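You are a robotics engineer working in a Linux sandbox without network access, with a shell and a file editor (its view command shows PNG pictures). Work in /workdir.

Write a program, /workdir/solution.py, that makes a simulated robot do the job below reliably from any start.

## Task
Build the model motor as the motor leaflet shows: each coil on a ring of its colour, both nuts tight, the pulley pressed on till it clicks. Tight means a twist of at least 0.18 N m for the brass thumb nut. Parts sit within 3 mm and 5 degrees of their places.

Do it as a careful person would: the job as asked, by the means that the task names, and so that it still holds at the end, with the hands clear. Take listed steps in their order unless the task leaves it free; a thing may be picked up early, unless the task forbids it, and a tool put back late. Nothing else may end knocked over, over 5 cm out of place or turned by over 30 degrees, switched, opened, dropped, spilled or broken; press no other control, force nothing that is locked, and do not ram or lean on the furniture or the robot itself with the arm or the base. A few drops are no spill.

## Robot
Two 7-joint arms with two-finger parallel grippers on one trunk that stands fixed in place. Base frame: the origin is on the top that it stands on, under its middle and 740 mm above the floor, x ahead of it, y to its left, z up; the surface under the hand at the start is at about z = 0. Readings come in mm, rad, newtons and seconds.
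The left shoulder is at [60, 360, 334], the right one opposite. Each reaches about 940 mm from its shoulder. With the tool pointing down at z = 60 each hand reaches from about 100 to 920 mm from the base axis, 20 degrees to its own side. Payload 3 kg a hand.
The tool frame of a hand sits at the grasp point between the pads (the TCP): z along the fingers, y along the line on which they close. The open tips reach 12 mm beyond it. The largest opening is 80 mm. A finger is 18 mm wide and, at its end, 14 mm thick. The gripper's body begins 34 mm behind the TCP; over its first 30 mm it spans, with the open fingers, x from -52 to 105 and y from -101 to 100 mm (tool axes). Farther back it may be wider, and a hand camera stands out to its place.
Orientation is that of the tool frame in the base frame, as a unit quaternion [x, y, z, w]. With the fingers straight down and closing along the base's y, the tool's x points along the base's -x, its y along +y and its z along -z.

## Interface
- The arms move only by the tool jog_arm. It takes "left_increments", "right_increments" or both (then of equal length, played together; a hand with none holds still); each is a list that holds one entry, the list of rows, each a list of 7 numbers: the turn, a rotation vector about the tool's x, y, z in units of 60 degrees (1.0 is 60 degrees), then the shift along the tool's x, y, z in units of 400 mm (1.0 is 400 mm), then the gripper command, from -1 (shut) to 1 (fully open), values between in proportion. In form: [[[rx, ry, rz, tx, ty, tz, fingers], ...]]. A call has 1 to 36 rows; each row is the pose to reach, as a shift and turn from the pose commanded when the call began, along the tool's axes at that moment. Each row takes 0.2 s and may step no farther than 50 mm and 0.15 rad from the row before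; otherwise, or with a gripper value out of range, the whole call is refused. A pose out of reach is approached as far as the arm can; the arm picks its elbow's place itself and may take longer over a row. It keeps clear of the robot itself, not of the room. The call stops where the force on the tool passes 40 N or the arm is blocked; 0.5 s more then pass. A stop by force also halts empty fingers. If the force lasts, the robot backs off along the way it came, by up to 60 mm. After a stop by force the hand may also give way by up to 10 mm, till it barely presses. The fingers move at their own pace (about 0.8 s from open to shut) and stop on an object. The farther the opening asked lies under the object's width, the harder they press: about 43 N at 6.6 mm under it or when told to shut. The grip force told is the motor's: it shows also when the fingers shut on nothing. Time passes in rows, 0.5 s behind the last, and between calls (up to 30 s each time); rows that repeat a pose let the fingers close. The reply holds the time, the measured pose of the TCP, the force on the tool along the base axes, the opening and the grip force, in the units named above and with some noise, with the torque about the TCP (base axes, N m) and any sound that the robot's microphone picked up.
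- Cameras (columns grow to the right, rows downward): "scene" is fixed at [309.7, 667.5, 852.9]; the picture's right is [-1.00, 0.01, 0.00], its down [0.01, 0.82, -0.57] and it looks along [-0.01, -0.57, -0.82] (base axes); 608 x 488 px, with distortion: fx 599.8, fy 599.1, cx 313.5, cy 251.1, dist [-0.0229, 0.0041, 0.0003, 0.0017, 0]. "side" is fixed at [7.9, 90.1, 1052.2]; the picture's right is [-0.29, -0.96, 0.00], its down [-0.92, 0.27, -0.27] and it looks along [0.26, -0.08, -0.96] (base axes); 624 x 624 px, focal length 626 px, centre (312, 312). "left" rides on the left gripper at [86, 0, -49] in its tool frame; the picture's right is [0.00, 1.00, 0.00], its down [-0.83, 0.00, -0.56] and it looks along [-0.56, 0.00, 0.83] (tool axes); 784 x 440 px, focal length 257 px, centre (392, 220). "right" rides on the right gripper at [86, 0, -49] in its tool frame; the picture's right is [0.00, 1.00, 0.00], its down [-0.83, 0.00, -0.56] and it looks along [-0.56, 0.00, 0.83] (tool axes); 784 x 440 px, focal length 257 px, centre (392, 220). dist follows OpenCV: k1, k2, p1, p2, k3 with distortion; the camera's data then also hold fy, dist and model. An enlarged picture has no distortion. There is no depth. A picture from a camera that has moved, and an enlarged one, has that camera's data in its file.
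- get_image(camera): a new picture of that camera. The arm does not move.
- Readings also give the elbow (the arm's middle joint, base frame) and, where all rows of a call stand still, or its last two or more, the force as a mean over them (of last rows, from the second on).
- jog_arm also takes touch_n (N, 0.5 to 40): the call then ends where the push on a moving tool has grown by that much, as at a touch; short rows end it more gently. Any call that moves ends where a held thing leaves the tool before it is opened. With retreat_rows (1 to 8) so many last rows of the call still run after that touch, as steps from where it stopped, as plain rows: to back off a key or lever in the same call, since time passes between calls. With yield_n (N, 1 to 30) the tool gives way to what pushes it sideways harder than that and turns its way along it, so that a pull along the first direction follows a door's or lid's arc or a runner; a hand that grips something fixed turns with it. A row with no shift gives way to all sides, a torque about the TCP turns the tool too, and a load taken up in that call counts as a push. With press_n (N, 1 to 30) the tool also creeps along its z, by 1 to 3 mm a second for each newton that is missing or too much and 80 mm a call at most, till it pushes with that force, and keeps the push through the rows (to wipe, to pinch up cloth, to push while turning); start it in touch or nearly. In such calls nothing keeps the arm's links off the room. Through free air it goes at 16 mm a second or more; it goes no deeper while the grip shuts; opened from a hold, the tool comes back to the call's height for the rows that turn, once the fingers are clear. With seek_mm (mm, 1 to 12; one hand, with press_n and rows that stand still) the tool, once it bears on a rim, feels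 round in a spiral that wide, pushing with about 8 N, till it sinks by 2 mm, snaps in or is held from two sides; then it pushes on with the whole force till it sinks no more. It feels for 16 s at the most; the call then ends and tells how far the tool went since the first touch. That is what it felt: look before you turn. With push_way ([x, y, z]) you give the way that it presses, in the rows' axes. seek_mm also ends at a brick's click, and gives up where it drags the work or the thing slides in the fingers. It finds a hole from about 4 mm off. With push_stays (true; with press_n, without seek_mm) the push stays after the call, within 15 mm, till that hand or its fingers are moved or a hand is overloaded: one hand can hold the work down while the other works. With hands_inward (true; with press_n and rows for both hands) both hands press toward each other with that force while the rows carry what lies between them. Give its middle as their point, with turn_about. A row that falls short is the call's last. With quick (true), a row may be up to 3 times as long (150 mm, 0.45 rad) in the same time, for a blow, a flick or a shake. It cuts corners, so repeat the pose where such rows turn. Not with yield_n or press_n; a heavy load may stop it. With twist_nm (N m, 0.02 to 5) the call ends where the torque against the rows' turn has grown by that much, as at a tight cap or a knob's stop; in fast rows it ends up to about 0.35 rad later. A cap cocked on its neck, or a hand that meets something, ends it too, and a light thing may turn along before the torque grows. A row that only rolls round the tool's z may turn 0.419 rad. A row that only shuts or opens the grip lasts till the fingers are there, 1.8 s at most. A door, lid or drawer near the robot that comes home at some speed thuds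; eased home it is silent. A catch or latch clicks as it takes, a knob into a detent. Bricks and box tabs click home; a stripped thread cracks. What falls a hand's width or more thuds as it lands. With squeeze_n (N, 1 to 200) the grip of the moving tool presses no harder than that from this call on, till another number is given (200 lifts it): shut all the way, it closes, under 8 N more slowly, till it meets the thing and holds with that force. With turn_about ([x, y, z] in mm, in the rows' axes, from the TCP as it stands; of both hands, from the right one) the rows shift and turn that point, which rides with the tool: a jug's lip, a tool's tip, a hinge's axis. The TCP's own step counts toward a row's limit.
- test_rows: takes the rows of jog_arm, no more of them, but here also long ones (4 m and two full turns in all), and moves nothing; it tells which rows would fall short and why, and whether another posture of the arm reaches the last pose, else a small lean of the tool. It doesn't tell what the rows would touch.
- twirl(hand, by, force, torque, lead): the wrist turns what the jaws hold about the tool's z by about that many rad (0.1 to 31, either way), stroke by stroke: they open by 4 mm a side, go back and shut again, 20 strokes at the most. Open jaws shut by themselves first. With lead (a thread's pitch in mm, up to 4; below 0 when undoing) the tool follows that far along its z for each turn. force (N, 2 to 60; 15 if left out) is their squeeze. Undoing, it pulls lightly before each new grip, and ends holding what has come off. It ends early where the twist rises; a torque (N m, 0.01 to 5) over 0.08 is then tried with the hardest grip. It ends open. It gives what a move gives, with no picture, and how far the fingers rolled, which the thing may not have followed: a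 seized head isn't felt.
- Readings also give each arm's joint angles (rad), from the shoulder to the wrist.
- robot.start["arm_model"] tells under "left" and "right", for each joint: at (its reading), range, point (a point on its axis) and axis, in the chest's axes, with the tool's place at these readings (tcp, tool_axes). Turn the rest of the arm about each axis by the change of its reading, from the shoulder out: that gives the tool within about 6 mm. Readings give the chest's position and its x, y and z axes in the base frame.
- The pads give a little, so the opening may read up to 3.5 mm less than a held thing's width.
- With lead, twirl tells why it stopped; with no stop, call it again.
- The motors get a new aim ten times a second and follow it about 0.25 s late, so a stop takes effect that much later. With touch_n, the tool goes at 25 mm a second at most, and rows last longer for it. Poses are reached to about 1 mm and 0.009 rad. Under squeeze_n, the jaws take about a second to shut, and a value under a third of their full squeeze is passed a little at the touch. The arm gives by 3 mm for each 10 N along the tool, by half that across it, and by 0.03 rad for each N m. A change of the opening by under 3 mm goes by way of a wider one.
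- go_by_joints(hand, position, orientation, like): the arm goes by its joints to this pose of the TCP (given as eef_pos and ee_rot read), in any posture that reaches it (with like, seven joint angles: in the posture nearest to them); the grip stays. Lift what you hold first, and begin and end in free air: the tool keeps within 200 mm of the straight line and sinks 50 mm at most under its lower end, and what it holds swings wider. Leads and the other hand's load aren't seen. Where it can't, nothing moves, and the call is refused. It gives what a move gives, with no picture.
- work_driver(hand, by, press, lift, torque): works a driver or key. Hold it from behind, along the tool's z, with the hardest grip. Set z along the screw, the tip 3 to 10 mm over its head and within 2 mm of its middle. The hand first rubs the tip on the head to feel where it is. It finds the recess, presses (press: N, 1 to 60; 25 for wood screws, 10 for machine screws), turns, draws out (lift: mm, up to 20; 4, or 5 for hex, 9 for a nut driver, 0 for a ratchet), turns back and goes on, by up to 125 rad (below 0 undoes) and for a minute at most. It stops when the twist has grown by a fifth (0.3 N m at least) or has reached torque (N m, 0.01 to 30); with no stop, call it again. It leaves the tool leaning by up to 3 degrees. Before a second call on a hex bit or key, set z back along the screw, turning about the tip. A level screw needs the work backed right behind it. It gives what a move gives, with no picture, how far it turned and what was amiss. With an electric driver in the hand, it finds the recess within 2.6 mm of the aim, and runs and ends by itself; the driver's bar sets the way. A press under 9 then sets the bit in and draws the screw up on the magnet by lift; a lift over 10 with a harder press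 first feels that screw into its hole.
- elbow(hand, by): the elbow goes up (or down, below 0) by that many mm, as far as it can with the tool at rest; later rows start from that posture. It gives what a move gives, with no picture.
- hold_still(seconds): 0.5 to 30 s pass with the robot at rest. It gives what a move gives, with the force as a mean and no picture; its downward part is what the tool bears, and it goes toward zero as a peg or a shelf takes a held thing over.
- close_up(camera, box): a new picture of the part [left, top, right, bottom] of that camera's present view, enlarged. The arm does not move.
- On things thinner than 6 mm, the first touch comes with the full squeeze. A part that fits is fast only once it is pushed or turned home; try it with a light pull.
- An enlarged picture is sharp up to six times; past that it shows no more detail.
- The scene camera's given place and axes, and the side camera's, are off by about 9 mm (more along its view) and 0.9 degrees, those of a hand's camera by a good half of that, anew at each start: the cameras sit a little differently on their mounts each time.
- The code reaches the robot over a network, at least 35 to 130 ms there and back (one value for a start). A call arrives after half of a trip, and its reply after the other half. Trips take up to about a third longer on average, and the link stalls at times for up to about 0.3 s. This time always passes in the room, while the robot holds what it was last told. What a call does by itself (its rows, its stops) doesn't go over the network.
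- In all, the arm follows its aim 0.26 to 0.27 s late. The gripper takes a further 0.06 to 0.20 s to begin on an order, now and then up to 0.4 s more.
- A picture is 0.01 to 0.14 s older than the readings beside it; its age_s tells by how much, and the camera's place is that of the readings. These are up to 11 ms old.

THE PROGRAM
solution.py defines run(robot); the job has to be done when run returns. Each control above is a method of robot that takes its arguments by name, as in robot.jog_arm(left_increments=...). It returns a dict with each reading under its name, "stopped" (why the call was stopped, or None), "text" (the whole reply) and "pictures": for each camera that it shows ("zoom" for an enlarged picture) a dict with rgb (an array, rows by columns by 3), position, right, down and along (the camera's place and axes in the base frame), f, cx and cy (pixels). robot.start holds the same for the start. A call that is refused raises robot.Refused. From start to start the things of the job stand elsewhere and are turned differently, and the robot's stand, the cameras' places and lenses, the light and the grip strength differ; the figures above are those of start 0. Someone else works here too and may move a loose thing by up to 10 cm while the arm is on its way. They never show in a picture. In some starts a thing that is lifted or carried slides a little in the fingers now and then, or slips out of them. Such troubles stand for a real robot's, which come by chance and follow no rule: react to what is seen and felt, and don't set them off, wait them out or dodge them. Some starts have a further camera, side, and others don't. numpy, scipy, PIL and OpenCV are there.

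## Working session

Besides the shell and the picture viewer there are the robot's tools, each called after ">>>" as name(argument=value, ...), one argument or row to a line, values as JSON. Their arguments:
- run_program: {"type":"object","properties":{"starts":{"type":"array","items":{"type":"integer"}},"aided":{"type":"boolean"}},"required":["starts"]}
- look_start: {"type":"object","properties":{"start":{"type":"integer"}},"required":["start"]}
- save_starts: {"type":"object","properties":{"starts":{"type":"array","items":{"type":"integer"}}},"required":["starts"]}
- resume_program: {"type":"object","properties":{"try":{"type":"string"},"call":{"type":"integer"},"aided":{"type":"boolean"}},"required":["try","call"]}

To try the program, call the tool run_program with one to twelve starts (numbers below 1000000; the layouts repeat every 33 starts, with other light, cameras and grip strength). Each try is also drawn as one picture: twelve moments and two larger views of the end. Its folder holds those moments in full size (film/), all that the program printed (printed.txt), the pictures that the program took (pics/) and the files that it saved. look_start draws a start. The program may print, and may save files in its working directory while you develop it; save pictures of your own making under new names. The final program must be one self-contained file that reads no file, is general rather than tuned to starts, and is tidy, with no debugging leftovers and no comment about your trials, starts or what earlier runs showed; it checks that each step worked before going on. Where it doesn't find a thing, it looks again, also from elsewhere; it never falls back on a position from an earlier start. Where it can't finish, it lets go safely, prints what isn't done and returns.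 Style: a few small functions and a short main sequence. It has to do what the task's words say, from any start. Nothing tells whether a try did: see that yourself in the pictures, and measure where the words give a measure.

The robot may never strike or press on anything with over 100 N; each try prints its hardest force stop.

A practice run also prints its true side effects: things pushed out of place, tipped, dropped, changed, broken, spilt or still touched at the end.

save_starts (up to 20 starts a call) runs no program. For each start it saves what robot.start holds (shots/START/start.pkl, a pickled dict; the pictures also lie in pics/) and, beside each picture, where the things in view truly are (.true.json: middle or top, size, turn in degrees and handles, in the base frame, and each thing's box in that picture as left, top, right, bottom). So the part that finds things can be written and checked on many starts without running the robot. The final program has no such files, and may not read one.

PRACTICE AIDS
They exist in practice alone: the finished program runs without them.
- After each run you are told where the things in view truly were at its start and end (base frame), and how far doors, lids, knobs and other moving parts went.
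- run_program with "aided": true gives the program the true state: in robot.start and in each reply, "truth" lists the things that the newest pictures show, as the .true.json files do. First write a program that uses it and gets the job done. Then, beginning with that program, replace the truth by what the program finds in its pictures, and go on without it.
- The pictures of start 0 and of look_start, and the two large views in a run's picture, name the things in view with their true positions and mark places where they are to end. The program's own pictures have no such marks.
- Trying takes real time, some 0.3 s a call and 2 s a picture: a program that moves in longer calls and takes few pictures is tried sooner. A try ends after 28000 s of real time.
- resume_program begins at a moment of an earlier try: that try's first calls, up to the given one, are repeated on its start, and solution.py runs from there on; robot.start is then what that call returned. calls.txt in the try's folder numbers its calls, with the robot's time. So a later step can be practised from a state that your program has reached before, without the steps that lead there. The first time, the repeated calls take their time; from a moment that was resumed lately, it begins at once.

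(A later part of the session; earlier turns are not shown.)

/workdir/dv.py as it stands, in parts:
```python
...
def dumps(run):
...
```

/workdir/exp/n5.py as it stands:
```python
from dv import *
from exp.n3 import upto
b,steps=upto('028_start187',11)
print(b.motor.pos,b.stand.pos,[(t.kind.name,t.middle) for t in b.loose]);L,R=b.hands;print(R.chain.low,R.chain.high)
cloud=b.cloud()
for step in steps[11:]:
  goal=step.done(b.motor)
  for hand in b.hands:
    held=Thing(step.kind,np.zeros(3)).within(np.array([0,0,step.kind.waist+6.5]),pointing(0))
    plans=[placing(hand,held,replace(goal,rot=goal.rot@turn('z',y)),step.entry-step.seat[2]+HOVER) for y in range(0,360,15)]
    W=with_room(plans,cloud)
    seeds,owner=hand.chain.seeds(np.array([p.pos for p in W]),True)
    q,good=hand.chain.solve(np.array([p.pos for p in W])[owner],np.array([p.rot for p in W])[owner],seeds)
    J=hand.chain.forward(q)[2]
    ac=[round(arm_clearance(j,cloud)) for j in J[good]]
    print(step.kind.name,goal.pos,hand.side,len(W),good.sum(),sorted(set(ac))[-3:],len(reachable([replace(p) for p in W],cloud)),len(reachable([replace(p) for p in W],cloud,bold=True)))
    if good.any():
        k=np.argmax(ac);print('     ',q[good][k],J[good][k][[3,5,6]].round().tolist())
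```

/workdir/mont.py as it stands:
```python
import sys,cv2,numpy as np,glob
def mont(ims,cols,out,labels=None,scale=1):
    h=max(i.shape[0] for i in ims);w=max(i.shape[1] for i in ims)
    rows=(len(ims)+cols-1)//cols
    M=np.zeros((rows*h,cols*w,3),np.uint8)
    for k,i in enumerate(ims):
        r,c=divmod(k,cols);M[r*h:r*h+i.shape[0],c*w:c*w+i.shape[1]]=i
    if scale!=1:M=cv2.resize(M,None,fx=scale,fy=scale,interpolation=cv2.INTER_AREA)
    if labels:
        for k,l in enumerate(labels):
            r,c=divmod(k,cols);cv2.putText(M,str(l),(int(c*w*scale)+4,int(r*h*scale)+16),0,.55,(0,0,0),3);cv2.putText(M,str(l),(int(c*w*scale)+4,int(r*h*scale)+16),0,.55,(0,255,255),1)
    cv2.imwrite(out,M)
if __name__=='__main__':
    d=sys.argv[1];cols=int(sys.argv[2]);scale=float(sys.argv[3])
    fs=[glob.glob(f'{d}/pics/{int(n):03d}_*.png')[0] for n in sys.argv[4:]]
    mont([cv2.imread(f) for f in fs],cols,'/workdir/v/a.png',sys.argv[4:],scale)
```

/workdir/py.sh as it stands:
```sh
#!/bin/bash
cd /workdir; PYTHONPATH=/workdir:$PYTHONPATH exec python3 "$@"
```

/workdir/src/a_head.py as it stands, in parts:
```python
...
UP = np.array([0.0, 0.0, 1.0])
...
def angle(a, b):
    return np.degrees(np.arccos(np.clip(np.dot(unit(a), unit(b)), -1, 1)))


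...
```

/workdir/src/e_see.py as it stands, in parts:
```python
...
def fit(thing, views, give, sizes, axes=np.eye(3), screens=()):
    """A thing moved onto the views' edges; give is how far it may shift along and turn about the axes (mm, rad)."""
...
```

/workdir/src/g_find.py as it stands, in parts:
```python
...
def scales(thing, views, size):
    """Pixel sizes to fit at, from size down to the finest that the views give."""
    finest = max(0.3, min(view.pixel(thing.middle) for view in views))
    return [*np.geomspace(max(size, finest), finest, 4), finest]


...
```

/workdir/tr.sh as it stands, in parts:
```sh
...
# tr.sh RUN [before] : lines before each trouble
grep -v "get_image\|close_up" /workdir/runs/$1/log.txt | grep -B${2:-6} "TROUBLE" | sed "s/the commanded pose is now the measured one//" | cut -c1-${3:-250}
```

View /workdir/v/a.png

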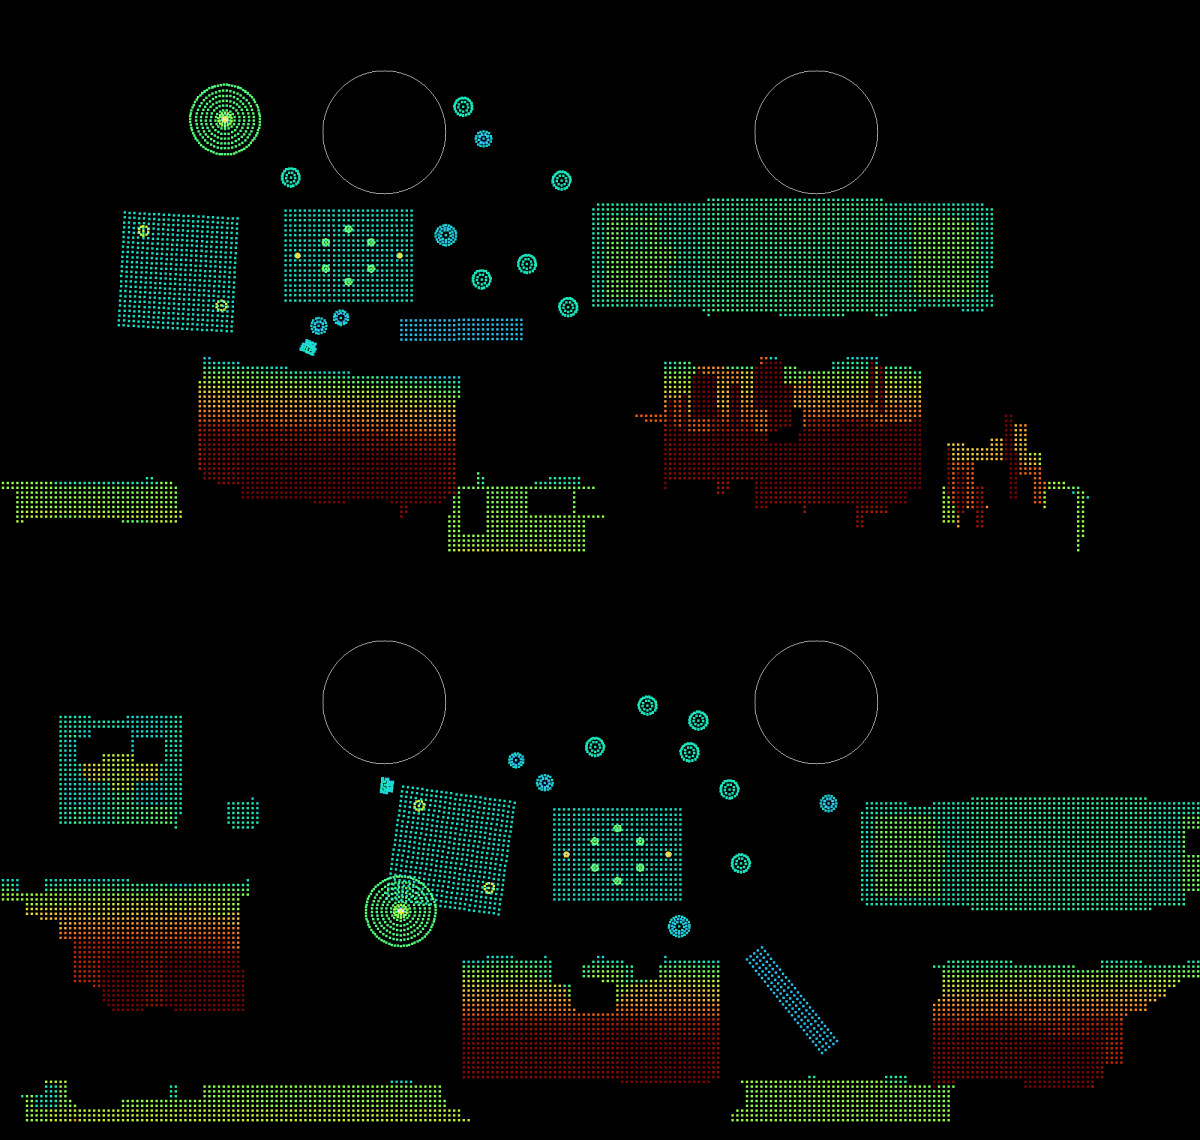

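```bash
cd /workdir && sed -i "s/step.kind.waist+6.5/step.kind.ledge+12/" exp/n5.py && ./py.sh exp/n5.py
```

```text
[ 265.26 -419.73    0.11] [ 292.73 -703.54   -0.02] [('pulley', array([ 231.34, -257.21,    8.01])), ('nut', array([ 382.89, -469.05,    7.51])), ('nut', array([  70.98, -194.35,    7.49])), ('bush', array([ 417.9 , -485.66,   11.74]))]
[-2.86 -1.73 -2.86  0.1  -2.86 -0.58 -3.65] [2.86 1.73 2.86 3.04 2.86 3.12 2.08]
bush [ 265.26 -419.73   82.11] left 12 43 [-19, -18, -14] 0 0
      [ 1.15  1.36  0.55  0.52 -0.55  1.34 -2.76] [[152.0, 47.0, 332.0], [252.0, -333.0, 311.0], [265.0, -420.0, 204.0]]
bush [ 265.26 -419.73   82.11] right 12 31 [23, 28, 30] 0 0
      [-1.64  0.27  1.6   2.84  2.4  -0.41 -2.49] [[136.0, -448.0, 639.0], [335.0, -367.0, 311.0], [265.0, -420.0, 204.0]]
nut [ 265.2  -334.73   90.11] left 9 35 [13, 14, 21] 0 0
      [ 0.76  0.97  0.72  1.41 -0.69  1.02 -1.78] [[237.0, 116.0, 460.0], [270.0, -247.0, 314.0], [265.0, -335.0, 207.0]]
nut [ 265.2  -334.73   90.11] right 9 20 [17, 30] 0 9
      [-1.34  0.27  1.7   2.86  2.42 -0.41 -2.36] [[157.0, -413.0, 641.0], [310.0, -259.0, 314.0], [265.0, -335.0, 207.0]]
nut [ 265.32 -504.73   90.11] left 24 0 [] 0 0
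nut [ 265.32 -504.73   90.11] right 24 0 [] 0 0
pulley [ 265.26 -419.73  106.11] left 14 50 [-15, -14, -12] 0 0
      [ 1.1   1.38  0.8   0.51 -0.8   1.4  -3.51] [[154.0, 47.0, 336.0], [255.0, -332.0, 327.0], [265.0, -420.0, 220.0]]
pulley [ 265.26 -419.73  106.11] right 14 11 [30] 0 0
      [-1.89  0.14  1.73  2.78  2.79 -0.41 -2.97] [[128.0, -415.0, 649.0], [352.0, -405.0, 327.0], [265.0, -420.0, 220.0]]
```

```bash
cd /workdir && for r in 029_start202 029_start210 029_start211 028_start196 028_start171; do echo "== $r"; sed -n '/===== pulley/,$p' runs/$r/log.txt | grep -A1 "touch_n.: 6\|press_n" | sed 's/the commanded pose is now the measured one//' | cut -c1-330; done; grep -h "   sits" runs/029_*/log.txt | awk '{print}' | sort -k1 | wc -l;  grep -h "   sits" runs/029_*/log.txt runs/028_start1{96,71,85}/log.txt | python3 -c "
import sys,re,numpy as np
R=np.array([[float(x) for x in re.findall(r'-?\d+\.?\d*',l)] for l in sys.stdin]);g=R[R[:,4]>.38];print(len(R),len(g));print(np.percentile(abs(g),[50,90,97],axis=0).round(2));print(g[(abs(g[:,:3]).max(1)>1.5)|(g[:,3]>3)])"
```

```text
== 029_start202
  #578 t1108.1 jog_arm r [ 4.9  0.  18.4] {'touch_n': 6} -> [315.4, 128.4, 121.8] F[-0.2, 0.3, 0.2] T0.02 w32.7 g39.1  ['heard: snap', 'stopped in row 4 (right hand): TOUCH']
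   depth [0.4 0.6 0.1]
== 029_start210
  #672 t1197.9 jog_arm r [ 0.4  0.1 19. ] {'touch_n': 6} -> [314.9, -67.8, 119.3] F[-1.3, -0.1, 0.1] T-0.01 w33.0 g38.8  ['heard: snap', 'stopped in row 4 (right hand): TOUCH']
   depth [-0.6  0.7  0.4]
== 029_start211
  #609 t1054.7 jog_arm r [ 0.1  0.  19. ] {'touch_n': 6} -> [312.7, -68.6, 118.9] F[-0.4, 0.2, -0.2] T0.0 w32.5 g38.6  ['heard: snap', 'stopped in row 4 (right hand): TOUCH']
   depth [ 0.2  0.5 -0.4]
== 028_start196
  #791 t990.3 jog_arm r [-0.1 -0.  19. ] {'touch_n': 6} -> [313.5, 29.9, 120.6] F[0.3, 0.3, 1.1] T0.02 w33.3 g23.9  ['heard: snap', 'stopped in row 4 (right hand): TOUCH']
   depth [ 0.3  0.6 -0.6]
== 028_start171
  #674 t820.5 jog_arm r [ 0. -0. 19.] {'touch_n': 6} -> [314.0, 29.2, 119.5] F[0.5, -0.2, 0.2] T0.0 w32.3 g39.8  ['heard: snap', 'stopped in row 4 (right hand): TOUCH']
   depth [-0.2 -0.1  0.4]
75
117 114
[[0.3  0.3  0.6  0.8  0.71]
 [0.67 0.74 1.77 2.   0.82]
 [0.8  1.1  4.73 2.58 0.83]]
[[ 0.1   0.2  -1.6   1.7   0.71]
 [ 0.2   0.6  -2.5   0.4   0.68]
 [-0.3  -0.9  -1.8   0.6   0.7 ]
 [-0.4  -0.1  -1.6   1.9   0.68]
 [ 0.2  -0.    5.5   2.1   0.82]
 [-0.5   0.1  -1.9   0.3   0.71]
 [-0.5   1.2  -1.9   1.5   0.54]
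 [-0.2   0.6   8.1   0.6   0.81]
 [-0.   -1.7   0.    3.6   0.75]
 [-0.1   0.6  -2.    0.6   0.68]
 [ 0.2   0.1   1.6   0.7   0.78]
 [ 0.9   0.    5.2   3.1   0.64]
 [ 0.2   0.3   8.    0.7   0.82]
 [-0.    0.4   1.7   1.5   0.81]
 [-0.2   0.6  -1.9   0.8   0.58]
 [ 0.1  -0.2   4.    1.2   0.83]
 [-0.1   0.1  -2.2   2.    0.7 ]]
```

```bash
cd /workdir && cat > exp/t5.py <<'E'
from dv import *
for run in ['029_start%d'%s for s in (200,202,208,209,210,211)]+['028_start%d'%s for s in (196,171,185)]:
    for d in dumps(run):
        if d.tag!='sits': continue
        goal=d.guess;f=d.found[0]
        if abs(f.pos-goal.pos).max()<2.0 : continue
        v=d.view;M=d.screens
        a=fit(goal,[v],[0.7,0.7,0.5,0.02,0.02,0.005],scales(goal,[v],1.5),screens=M)
        print(run,d.k,goal.kind.name,'view',round(angle(v.eye-goal.middle,UP)),round(np.linalg.norm(v.eye-goal.middle)),'found',f.pos-goal.pos,round(f.score,2),'seated',a.pos-goal.pos,round(a.score,2))
E
./py.sh exp/t5.py
```

```text
029_start200 76 red coil view 20 161 found [ 0.24  0.63 -2.47] 0.68 seated [ 0.24  0.44 -0.05] 0.64
029_start209 55 red coil view 2 165 found [ 0.25 -0.01  5.55] 0.82 seated [0.17 0.11 0.01] 0.8
029_start209 113 bush view 5 165 found [-0.19  0.57  8.06] 0.81 seated [-0.14  0.56  0.05] 0.74
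029_start210 79 spacer view 36 140 found [-0.13  0.6  -2.02] 0.68 seated [ 0.36  1.6  -0.54] 0.68
028_start196 62 red coil view 7 459 found [0.94 0.02 5.19] 0.64 seated [ 0.21 -0.41 -0.01] 0.77
028_start196 138 bush view 2 157 found [0.24 0.32 8.  ] 0.82 seated [0.12 0.02 0.02] 0.77
028_start171 113 bush view 5 151 found [ 0.06 -0.17  3.97] 0.83 seated [-0.01 -0.45  0.06] 0.81
028_start185 53 red coil view 39 148 found [-0.11  0.07 -2.22] 0.7 seated [ 0.08  0.2  -0.03] 0.67
```

```bash
cd /workdir && for r in runs/02[2589]_*; do echo "$(basename $r): $(awk '/=====/{k=$2" "$3} /TROUBLE/{sub("TROUBLE ","");printf "[%s] %s; ",k,$0}' $r/log.txt | cut -c1-420)"; done; ls runs/029_start210
```

```text
022_start100: [yellow coil] it is no longer where it was; [rotor 338] the base plate is not to be seen; [rotor 338] the base plate is not to be seen; [rotor 338] the base plate is not to be seen; [rotor 338] the base plate is not to be seen; [rotor 338] the base plate is not to be seen; 
022_start102: [rotor 271] the base plate is not to be seen; [rotor 271] the base plate is not to be seen; [rotor 271] the base plate is not to be seen; [rotor 271] the base plate is not to be seen; [rotor 271] the base plate is not to be seen; [rotor 271] the base plate is not to be seen; 
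022_start104: [rotor 261] the base plate is not to be seen; [rotor 261] the base plate is not to be seen; [rotor 261] the base plate is not to be seen; [rotor 261] the base plate is not to be seen; [rotor 261] the base plate is not to be seen; [rotor 261] the base plate is not to be seen; 
022_start107: [rotor 261] the base plate is not to be seen; [rotor 261] the base plate is not to be seen; [rotor 261] the base plate is not to be seen; [rotor 261] the base plate is not to be seen; [rotor 261] the base plate is not to be seen; [rotor 261] the base plate is not to be seen; 
022_start121: 
022_start130: [bush 109] the arm met something on its way; [bush 109] the arm met something on its way; [bush 109] the arm met something on its way; [bush 109] the arm met something on its way; [bush 109] the base plate is not to be seen; [bush 109] the base plate is not to be seen; 
025_start133: [bridge 409] it slipped out of the fingers; [bridge 409] the camera does not show it between the fingers; [bush 589] the hand met something on its way; 
025_start135: 
025_start137: 
025_start138: [bridge 408] it slipped out of the fingers; [bridge 408] it is not to be seen; [bridge 408] it is not to be seen; [bridge 408] it is not to be seen; [bridge 408] it is not to be seen; [bridge 408] it is not to be seen; 
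025_start139: 
025_start140: 
025_start152: 
025_start154: 
025_start161: [spacer 401] no hand gets at it; 
025_start163: [bridge 385] no hand gets at it; [bush 486] the fingers did not close on it; [bush 486] the fingers did not close on it; [bush 486] the fingers did not close on it; [bush 486] the fingers did not close on it; [bush 486] the fingers did not close on it; 
028_start170: [yellow coil] it is no longer where it was; [spacer 399] it is not on its seat; [bush 545] no hand gets at it; [bush 545] no hand gets at it; [bush 545] no hand gets at it; [bush 545] no hand gets at it; 
028_start171: [bridge 431] no hand gets at it; [bush 519] it is not on its seat; 
028_start184: [blue coil] it is no longer where it was; [blue coil] it is no longer where it was; [nut 649] no hand gets at it; [nut 649] no hand gets at it; [nut 649] no hand gets at it; [nut 649] no hand gets at it; 
028_start185: [bush 465] it slipped out of the fingers; 
028_start187: [bush 137] it does not go on; [bush 137] it slipped out of the fingers; [bush 137] it does not go on; [bush 137] it slipped out of the fingers; [bush 137] it slipped out of the fingers; [bush 137] the arm met something on its way; 
028_start196: [red coil] it is no longer where it was; [bridge 479] no hand gets at it; [bush 578] it is not on its seat; 
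029_start200: [bush 136] it slipped out of the fingers; [yellow coil] it is no longer where it was; [rotor 456] it slipped out of the fingers; [nut 695] no hand gets at it; [nut 695] no hand gets at it; [nut 695] no hand gets at it; 
029_start202: 
029_start208: [yellow coil] the arm met something on its way; [yellow coil] the hand did not get all the way; [yellow coil] the hand did not get all the way; [yellow coil] the hand did not get all the way; [blue coil] it slipped out of the fingers; [nut 913] it does not get tight on its seat; 
029_start209: [red coil] it is not on its seat; [bush 529] it is not on its seat; [bush 529] no hand gets at it; [nut 707] it does not get tight on its seat; [nut 707] the hand did not get all the way; [nut 707] it is no longer where it was; 
029_start210: [bush 428] there is nowhere to put it down; 
029_start211: [blue coil] it slipped out of the fingers; 
bench.pkl
calls.txt
dumps.pkl
film
film.png
log.txt
pics
printed.txt
solution.py
```

```bash
cd /workdir && grep -v "get_image\|close_up" runs/029_start210/log.txt | grep -B28 -A14 "nowhere" | cut -c1-210
```

```text
  #467 go_by_joints right REFUSED it found no way there; nothing moved [ 423. -170.  188.] [-0.13, -0.27, 0.71, 2.84, 0.25, 0.28, 0.21]
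  #468 test r other posture 16 row 3: joint 5, 6 at its end (1 is at the shoulder)
   poor route right [ 416.1 -229.4  200.4] [470.1 249.7 103.8] 30 [-8, -8, -1, -1, 4, 4, 22, 22, -8, -8, -8, -8] [-0.82, 0.1, 1.34, 2.39, 2.69, -0.53, -2.28] [0.84, 1.11, 0.28, 0.89, -0.27, 1.43, -3.11]
  #468 go_by_joints right REFUSED it found no way there; nothing moved [ 423. -170.  208.] [-0.51, -0.54, 1.12, 2.76, 1.0, 0.57, -0.82]
  #469 test r other posture 23 row 9: joint 5, 6 at its end (1 is at the shoulder)
  #469 go_by_joints right REFUSED it found no way there; nothing moved [ 422. -170.  208.] [-0.51, -0.54, 1.13, 2.75, 0.92, 0.58, -0.62]
  #470 test r other posture 13 row 3: joint 5, 6 at its end (1 is at the shoulder)
  #470 go_by_joints right REFUSED it found no way there; nothing moved [ 423. -169.  208.] [-0.53, -0.56, 1.16, 2.75, 0.88, 0.57, -0.38]
  #471 test r other posture 13 row 3: joint 5, 6 at its end (1 is at the shoulder)
  #471 go_by_joints right REFUSED it found no way there; nothing moved [ 423. -170.  188.] [-0.28, -0.31, 0.88, 2.81, 0.34, 0.35, 0.25]
  #472 test r other posture 16 row 3: joint 5, 6 at its end (1 is at the shoulder)
  #472 go_by_joints right REFUSED it found no way there; nothing moved [ 423. -170.  208.] [-0.53, -0.54, 1.13, 2.75, 0.96, 0.61, -0.8]
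  #473 test r other posture 23 row 11: joint 5, 6 at its end (1 is at the shoulder)
  #473 go_by_joints right REFUSED it found no way there; nothing moved [ 415. -177.  188.] [-0.47, -0.46, 1.12, 2.8, 0.88, 0.46, -0.53]
  #474 test r other posture 11 row 3: joint 5, 6 at its end (1 is at the shoulder)
  #474 go_by_joints right REFUSED it found no way there; nothing moved [ 416. -177.  188.] [-0.4, -0.41, 1.05, 2.82, 0.64, 0.4, -0.03]
  #475 test r other posture 13 row 8: joint 5, 6 at its end (1 is at the shoulder)
  #475 go_by_joints right REFUSED it found no way there; nothing moved [ 422. -170.  208.] [-0.3, -0.42, 0.95, 2.82, 0.61, 0.36, -0.05]
  #476 test r other posture 13 row 12: joint 5, 6 at its end (1 is at the shoulder)
  #476 go_by_joints right REFUSED it found no way there; nothing moved [ 422. -170.  208.] [-0.47, -0.54, 1.15, 2.79, 0.87, 0.46, -0.25]
  #477 test r other posture 13 row 5: joint 5, 6 at its end (1 is at the shoulder)
  #477 go_by_joints right REFUSED it found no way there; nothing moved [ 422. -169.  208.] [-0.33, -0.44, 0.99, 2.82, 0.63, 0.37, -0.04]
  #478 test r other posture 23 row 11: joint 5, 6, 7 at its end (1 is at the shoulder)
  #478 go_by_joints right REFUSED it found no way there; nothing moved [ 416. -177.  200.] [-0.35, -0.45, 1.01, 2.83, 0.87, 0.39, -0.49]
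  #479 test r other posture 16 row 3: joint 5, 6 at its end (1 is at the shoulder)
  #479 go_by_joints right REFUSED it found no way there; nothing moved [ 416. -177.  194.] [-0.4, -0.44, 1.05, 2.82, 0.98, 0.41, -0.74]
  #480 test r other posture 12 row 3: joint 5, 6 at its end (1 is at the shoulder)
  #480 go_by_joints right REFUSED it found no way there; nothing moved [ 415. -177.  194.] [-0.45, -0.47, 1.09, 2.81, 1.06, 0.47, -0.92]
TROUBLE there is nowhere to put it down
  #481 test r other posture 13 row 5: joint 5, 6 at its end (1 is at the shoulder)
  #481 go_by_joints right REFUSED it found no way there; nothing moved [ 423. -170.  188.] [-0.1, -0.27, 0.68, 2.84, 0.19, 0.28, 0.29]
  #482 test r other posture 13 row 7: joint 5, 6 at its end (1 is at the shoulder)
  #482 go_by_joints right REFUSED it found no way there; nothing moved [ 423. -170.  194.] [-0.35, -0.37, 1.0, 2.81, 0.6, 0.35, -0.08]
  #483 test r other posture 19 row 3: joint 5, 6 at its end (1 is at the shoulder)
   poor route right [ 416.1 -229.4  200.4] [470.2 249.6 103.8] 22 [-13, -13, -9, -9, -6, -6, 18, 18, -13, -13, -13, -13] [-0.82, 0.1, 1.34, 2.39, 2.69, -0.53, -2.28] [0.89, 1.06, 0.1, 0.96, 0.02, 1.36, -2.72]
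  #483 go_by_joints right REFUSED it found no way there; nothing moved [ 423. -170.  208.] [-0.51, -0.55, 1.14, 2.76, 0.99, 0.56, -0.7]
  #484 test r other posture 19 row 9: joint 5, 6 at its end (1 is at the shoulder)
  #484 go_by_joints right REFUSED it found no way there; nothing moved [ 423. -170.  208.] [-0.51, -0.56, 1.16, 2.77, 0.96, 0.54, -0.52]
  #485 test r other posture 13 row 6: joint 5, 6 at its end (1 is at the shoulder)
  #485 go_by_joints right REFUSED it found no way there; nothing moved [ 423. -170.  188.] [-0.13, -0.27, 0.71, 2.84, 0.25, 0.28, 0.21]
  #486 test r other posture 16 row 3: joint 5, 6 at its end (1 is at the shoulder)
   poor route right [ 416.1 -229.4  200.4] [470.1 249.7 103.8] 30 [-8, -8, -1, -1, 4, 4, 22, 22, -8, -8, -8, -8] [-0.82, 0.1, 1.34, 2.39, 2.69, -0.53, -2.28] [0.84, 1.11, 0.28, 0.89, -0.27, 1.43, -3.11]
  #486 go_by_joints right REFUSED it found no way there; nothing moved [ 423. -170.  208.] [-0.51, -0.54, 1.12, 2.76, 1.0, 0.57, -0.82]
```

```bash
cd /workdir && sed -n '/===== bush 428/,/#462/p' runs/029_start210/log.txt | grep -v "get_image\|close_up" | cut -c1-200 | head -50; echo ...; sed -n '/#486 go_by/,/===== nut/p' runs/029_start210/log.txt | grep -v "get_image\|close_up" | cut -c1-160 | grep -v "REFUSED\|test r" | head -14
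```

```text
===== bush 428 wall 23:46:35
  #429 test l NO CLEAR 14 row 13: the arm would meet the other arm
  #430 t526.3 go_by_joints l   -> [401.3, 186.3, 199.4] F[1.1, -0.1, -1.1] T-0.01 w36.6 g0.0 dq 0.00 
  #431 t528.2 go_by_joints l   -> [456.1, 423.8, 259.2] F[-0.1, 0.0, -0.1] T-0.01 w36.6 g0.0 dq 0.02 
  #432 t530.1 go_by_joints l   -> [346.4, 626.4, 319.4] F[0.3, -0.1, -0.6] T0.03 w36.6 g0.1 dq 0.02 
  #433 t531.7 go_by_joints l   -> [150.0, 750.1, 381.0] F[-0.5, 0.2, 1.2] T-0.02 w36.6 g0.0 dq 0.00 
  #434 test r NO CLEAR 17 row 10: joint 2, 4 at its end (1 is at the shoulder)
  #435 test l NO CLEAR 30 row 8: the arm would meet the robot's body
  #436 test r other posture 14 row 8: joint 2, 4 at its end (1 is at the shoulder)
  #437 t551.7 jog_arm r [0. 0. 0.]  -> [150.2, -749.7, 380.0] F[-0.5, 0.0, -0.3] T-0.03 w29.5 g0.0  
   poor route right [ 150.2 -749.7  380. ] [ 215.7 -400.6   73.7] 25 [7, 7, 7, 7, 7, 7, 7, 7, 7, 7, 15, 15] [-1.29, -0.49, -0.05, 2.44, -0.02, 1.2, -0.01] [-0.94, 0.36, 0.94, 2.8, 2.47, -0.48, 0.65]
  #438 t554.9 go_by_joints r   -> [150.0, -749.6, 419.8] F[0.0, -0.1, -0.1] T0.0 w29.5 g0.1 dq 0.03 
  #439 t556.3 go_by_joints r   -> [192.3, -671.2, 333.1] F[0.1, -0.4, -0.7] T0.02 w29.5 g0.1 dq 0.00 
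  #440 t557.9 go_by_joints r   -> [234.2, -593.5, 246.3] F[0.6, 0.2, -0.3] T0.01 w29.5 g0.1 dq 0.04 
  #441 t559.6 go_by_joints r   -> [304.1, -539.1, 160.0] F[-0.3, -0.7, 0.6] T0.0 w29.5 g0.2 dq 0.03 
  #442 t561.0 go_by_joints r   -> [307.3, -484.5, 117.3] F[0.5, -0.6, 0.2] T-0.03 w29.5 g0.0 dq 0.03 
  #443 t564.0 go_by_joints r   -> [215.0, -400.4, 74.4] F[-0.2, 0.2, 0.9] T0.02 w29.5 g0.1 dq 0.02 
   plan right bold tilt -15 cost 37 open 29 [ 214.9 -400.6    9. ]
  #445 t565.1 jog_arm r [2.6 0.  9.7] {'touch_n': 8} -> [215.1, -400.4, 63.8] F[0.5, -0.3, 0.6] T-0.02 w29.5 g0.0  
   close look bush [ 0.3  0.3 -0. ] 0 0.77
  #447 t566.6 go_by_joints r   -> [216.1, -400.7, 48.7] F[0.0, -0.9, -0.4] T0.04 w29.5 g0.0 dq 0.10 
  #448 t568.2 jog_arm r [ 6.5  0.  24.1] {'touch_n': 8} -> [216.0, -400.1, 23.4] F[0.4, -0.3, 0.1] T0.01 w29.5 g0.1  
  #449 t569.2 jog_arm r [0. 0. 0.]  -> [215.5, -401.0, 23.3] F[-0.6, 0.1, -0.7] T-0.02 w23.1 g38.2  
  #450 t570.5 jog_arm r [ -3.9   0.  -14.5] {'touch_n': 8} -> [215.3, -401.0, 39.4] F[-0.9, 0.3, -0.3] T0.02 w23.1 g40.1  
  #451 t571.5 jog_arm r [ -9.1   0.  -33.8]  -> [215.0, -401.0, 74.6] F[0.1, 0.1, 0.2] T0.0 w23.1 g39.4  
  #452 test r other posture 9 row 4: joint 5, 6 at its end (1 is at the shoulder)
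   poor route right [ 215.  -401.    74.6] [315.3 -72.  163.2] 18 [13, 13, 13, 13, 9, 4, 5, 1, 2, 5, 2, 7] [-0.94, 0.35, 0.92, 2.8, 2.49, -0.48, 0.62] [0.78, -0.05, 0.06, 2.58, 0.02, 0.87, -3.11]
  #453 t575.7 go_by_joints r   -> [292.4, -314.4, 97.2] F[-0.5, -0.4, -0.6] T0.0 w23.1 g38.6 dq 0.00 
  #454 t577.3 go_by_joints r   -> [330.6, -271.5, 108.5] F[0.4, 0.4, -0.3] T-0.01 w23.1 g38.6 dq 0.01 
  #454 go_by_joints right REFUSED it found no way there; nothing moved [ 370. -228.  119.] [-0.02, -0.1, 0.7, 2.96, 1.13, 0.0, -0.89]
  #455 test r other posture 21 row 18: joint 6, 7 at its end (1 is at the shoulder)
   poor route right [ 330.6 -271.5  108.5] [315.3 -72.4 163.2] 18 [1, 3, 2, 1, 0, 4, -1, 0, -1, 0, 1, -1] [-0.05, 0.1, 0.82, 2.82, 2.02, -0.36, -0.85] [0.85, -0.15, -0.06, 2.75, 0.46, 0.59, -1.96]
  #456 test r other posture 20 row 7: joint 5, 6 at its end (1 is at the shoulder)
   poor route right [ 330.6 -271.5  108.5] [315.4 -72.2 163.2] 18 [0, 11, 0, -2, 0, 4, 2, -2, 0, -1, 1, 3] [-0.05, 0.1, 0.82, 2.82, 2.02, -0.36, -0.85] [0.82, -0.08, -0.04, 2.64, 0.25, 0.79, -2.56]
  #457 t581.1 go_by_joints r   -> [370.2, -271.6, 108.7] F[0.2, 0.7, -1.0] T0.02 w23.1 g38.7 dq 0.05 
  #458 t582.6 go_by_joints r   -> [369.8, -246.8, 115.7] F[-0.2, 0.0, -0.3] T0.0 w23.1 g38.9 dq 0.04 
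  #458 go_by_joints right REFUSED it found no way there; nothing moved [ 370. -222.  122.] [0.08, -0.11, 0.6, 2.97, 1.03, 0.0, -0.81]
  #459 test r other posture 14 row 14: joint 6, 7 at its end (1 is at the shoulder)
  #460 t585.2 go_by_joints r   -> [416.1, -229.4, 200.4] F[-0.3, -1.2, -0.9] T-0.01 w23.1 g38.9 dq 0.04 
  #460 go_by_joints right REFUSED it found no way there; nothing moved [ 404. -210.  200.] [-0.41, -0.58, 1.03, 2.88, 0.96, 0.51, -0.53]
  #461 test r other posture 6 row 4: joint 5, 6 at its end (1 is at the shoulder)
  #461 go_by_joints right REFUSED it found no way there; nothing moved [ 403. -210.  196.] [-0.5, -0.66, 1.17, 2.86, 1.03, 0.56, -0.37]
  #462 test r other posture 8 row 3: joint 6 at its end (1 is at the shoulder)
...
  #499 t626.5 jog_arm r [ 52.   -0.4 193.1] {'touch_n': 4} -> [416.8, -229.0, 23.0] F[-0.2, -0.6, -0.9] T0.03 w23.1 g38.6  ['stopped in row 20 (right hand): TOU
  #500 t627.6 jog_arm r [0. 0. 0.]  -> [416.8, -229.0, 22.9] F[-0.6, 0.2, 0.5] T0.0 w33.0 g0.1  
  #501 t634.1 jog_arm r [ -38.2    0.3 -142. ] {'touch_n': 15} -> [416.6, -228.8, 170.7] F[0.0, 0.1, -0.6] T0.0 w33.0 g0.0  
  #502 t637.2 go_by_joints r   -> [425.6, -305.2, 196.6] F[-0.6, 0.6, -0.6] T0.0 w33.0 g0.1 dq 0.04 
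  #503 t638.3 go_by_joints r   -> [434.8, -382.1, 223.0] F[-0.2, 0.2, -0.3] T-0.02 w33.0 g0.0 dq 0.05 
  #504 t639.6 go_by_joints r   -> [395.7, -526.6, 275.7] F[-0.4, -0.7, -0.8] T0.04 w33.0 g0.1 dq 0.02 
  #505 t641.7 go_by_joints r   -> [283.2, -640.7, 327.7] F[0.3, -0.3, -0.2] T0.0 w33.0 g0.2 dq 0.01 
  #506 t643.0 go_by_joints r   -> [150.6, -749.9, 380.2] F[0.5, -0.2, -0.4] T-0.02 w33.0 g0.1 dq 0.01 
  #508 t644.4 jog_arm l [0. 0. 0.]  -> [149.9, 750.3, 379.9] F[-0.4, -0.6, -0.2] T0.04 w79.8 g0.2  
  #509 t646.8 go_by_joints l   -> [291.3, 516.5, 385.6] F[0.6, 0.9, 0.2] T0.0 w79.8 g0.1 dq 0.02 
  #510 t649.1 go_by_joints l   -> [339.9, 276.5, 391.5] F[-0.3, -0.6, -0.9] T0.0 w79.8 g0.1 dq 0.01 
  #515 t650.9 go_by_joints l   -> [259.7, 176.4, 391.0] F[-0.2, 0.3, 0.5] T-0.03 w79.8 g0.1 dq 0.03 
  #520 t652.8 go_by_joints l   -> [380.4, 75.8, 391.0] F[-0.5, 0.7, 0.2] T-0.02 w79.8 g0.1 dq 0.01 
  #525 t654.5 go_by_joints l   -> [299.6, -24.3, 391.1] F[-1.4, 0.6, 0.0] T-0.02 w79.8 g0.0 dq 0.14 
```

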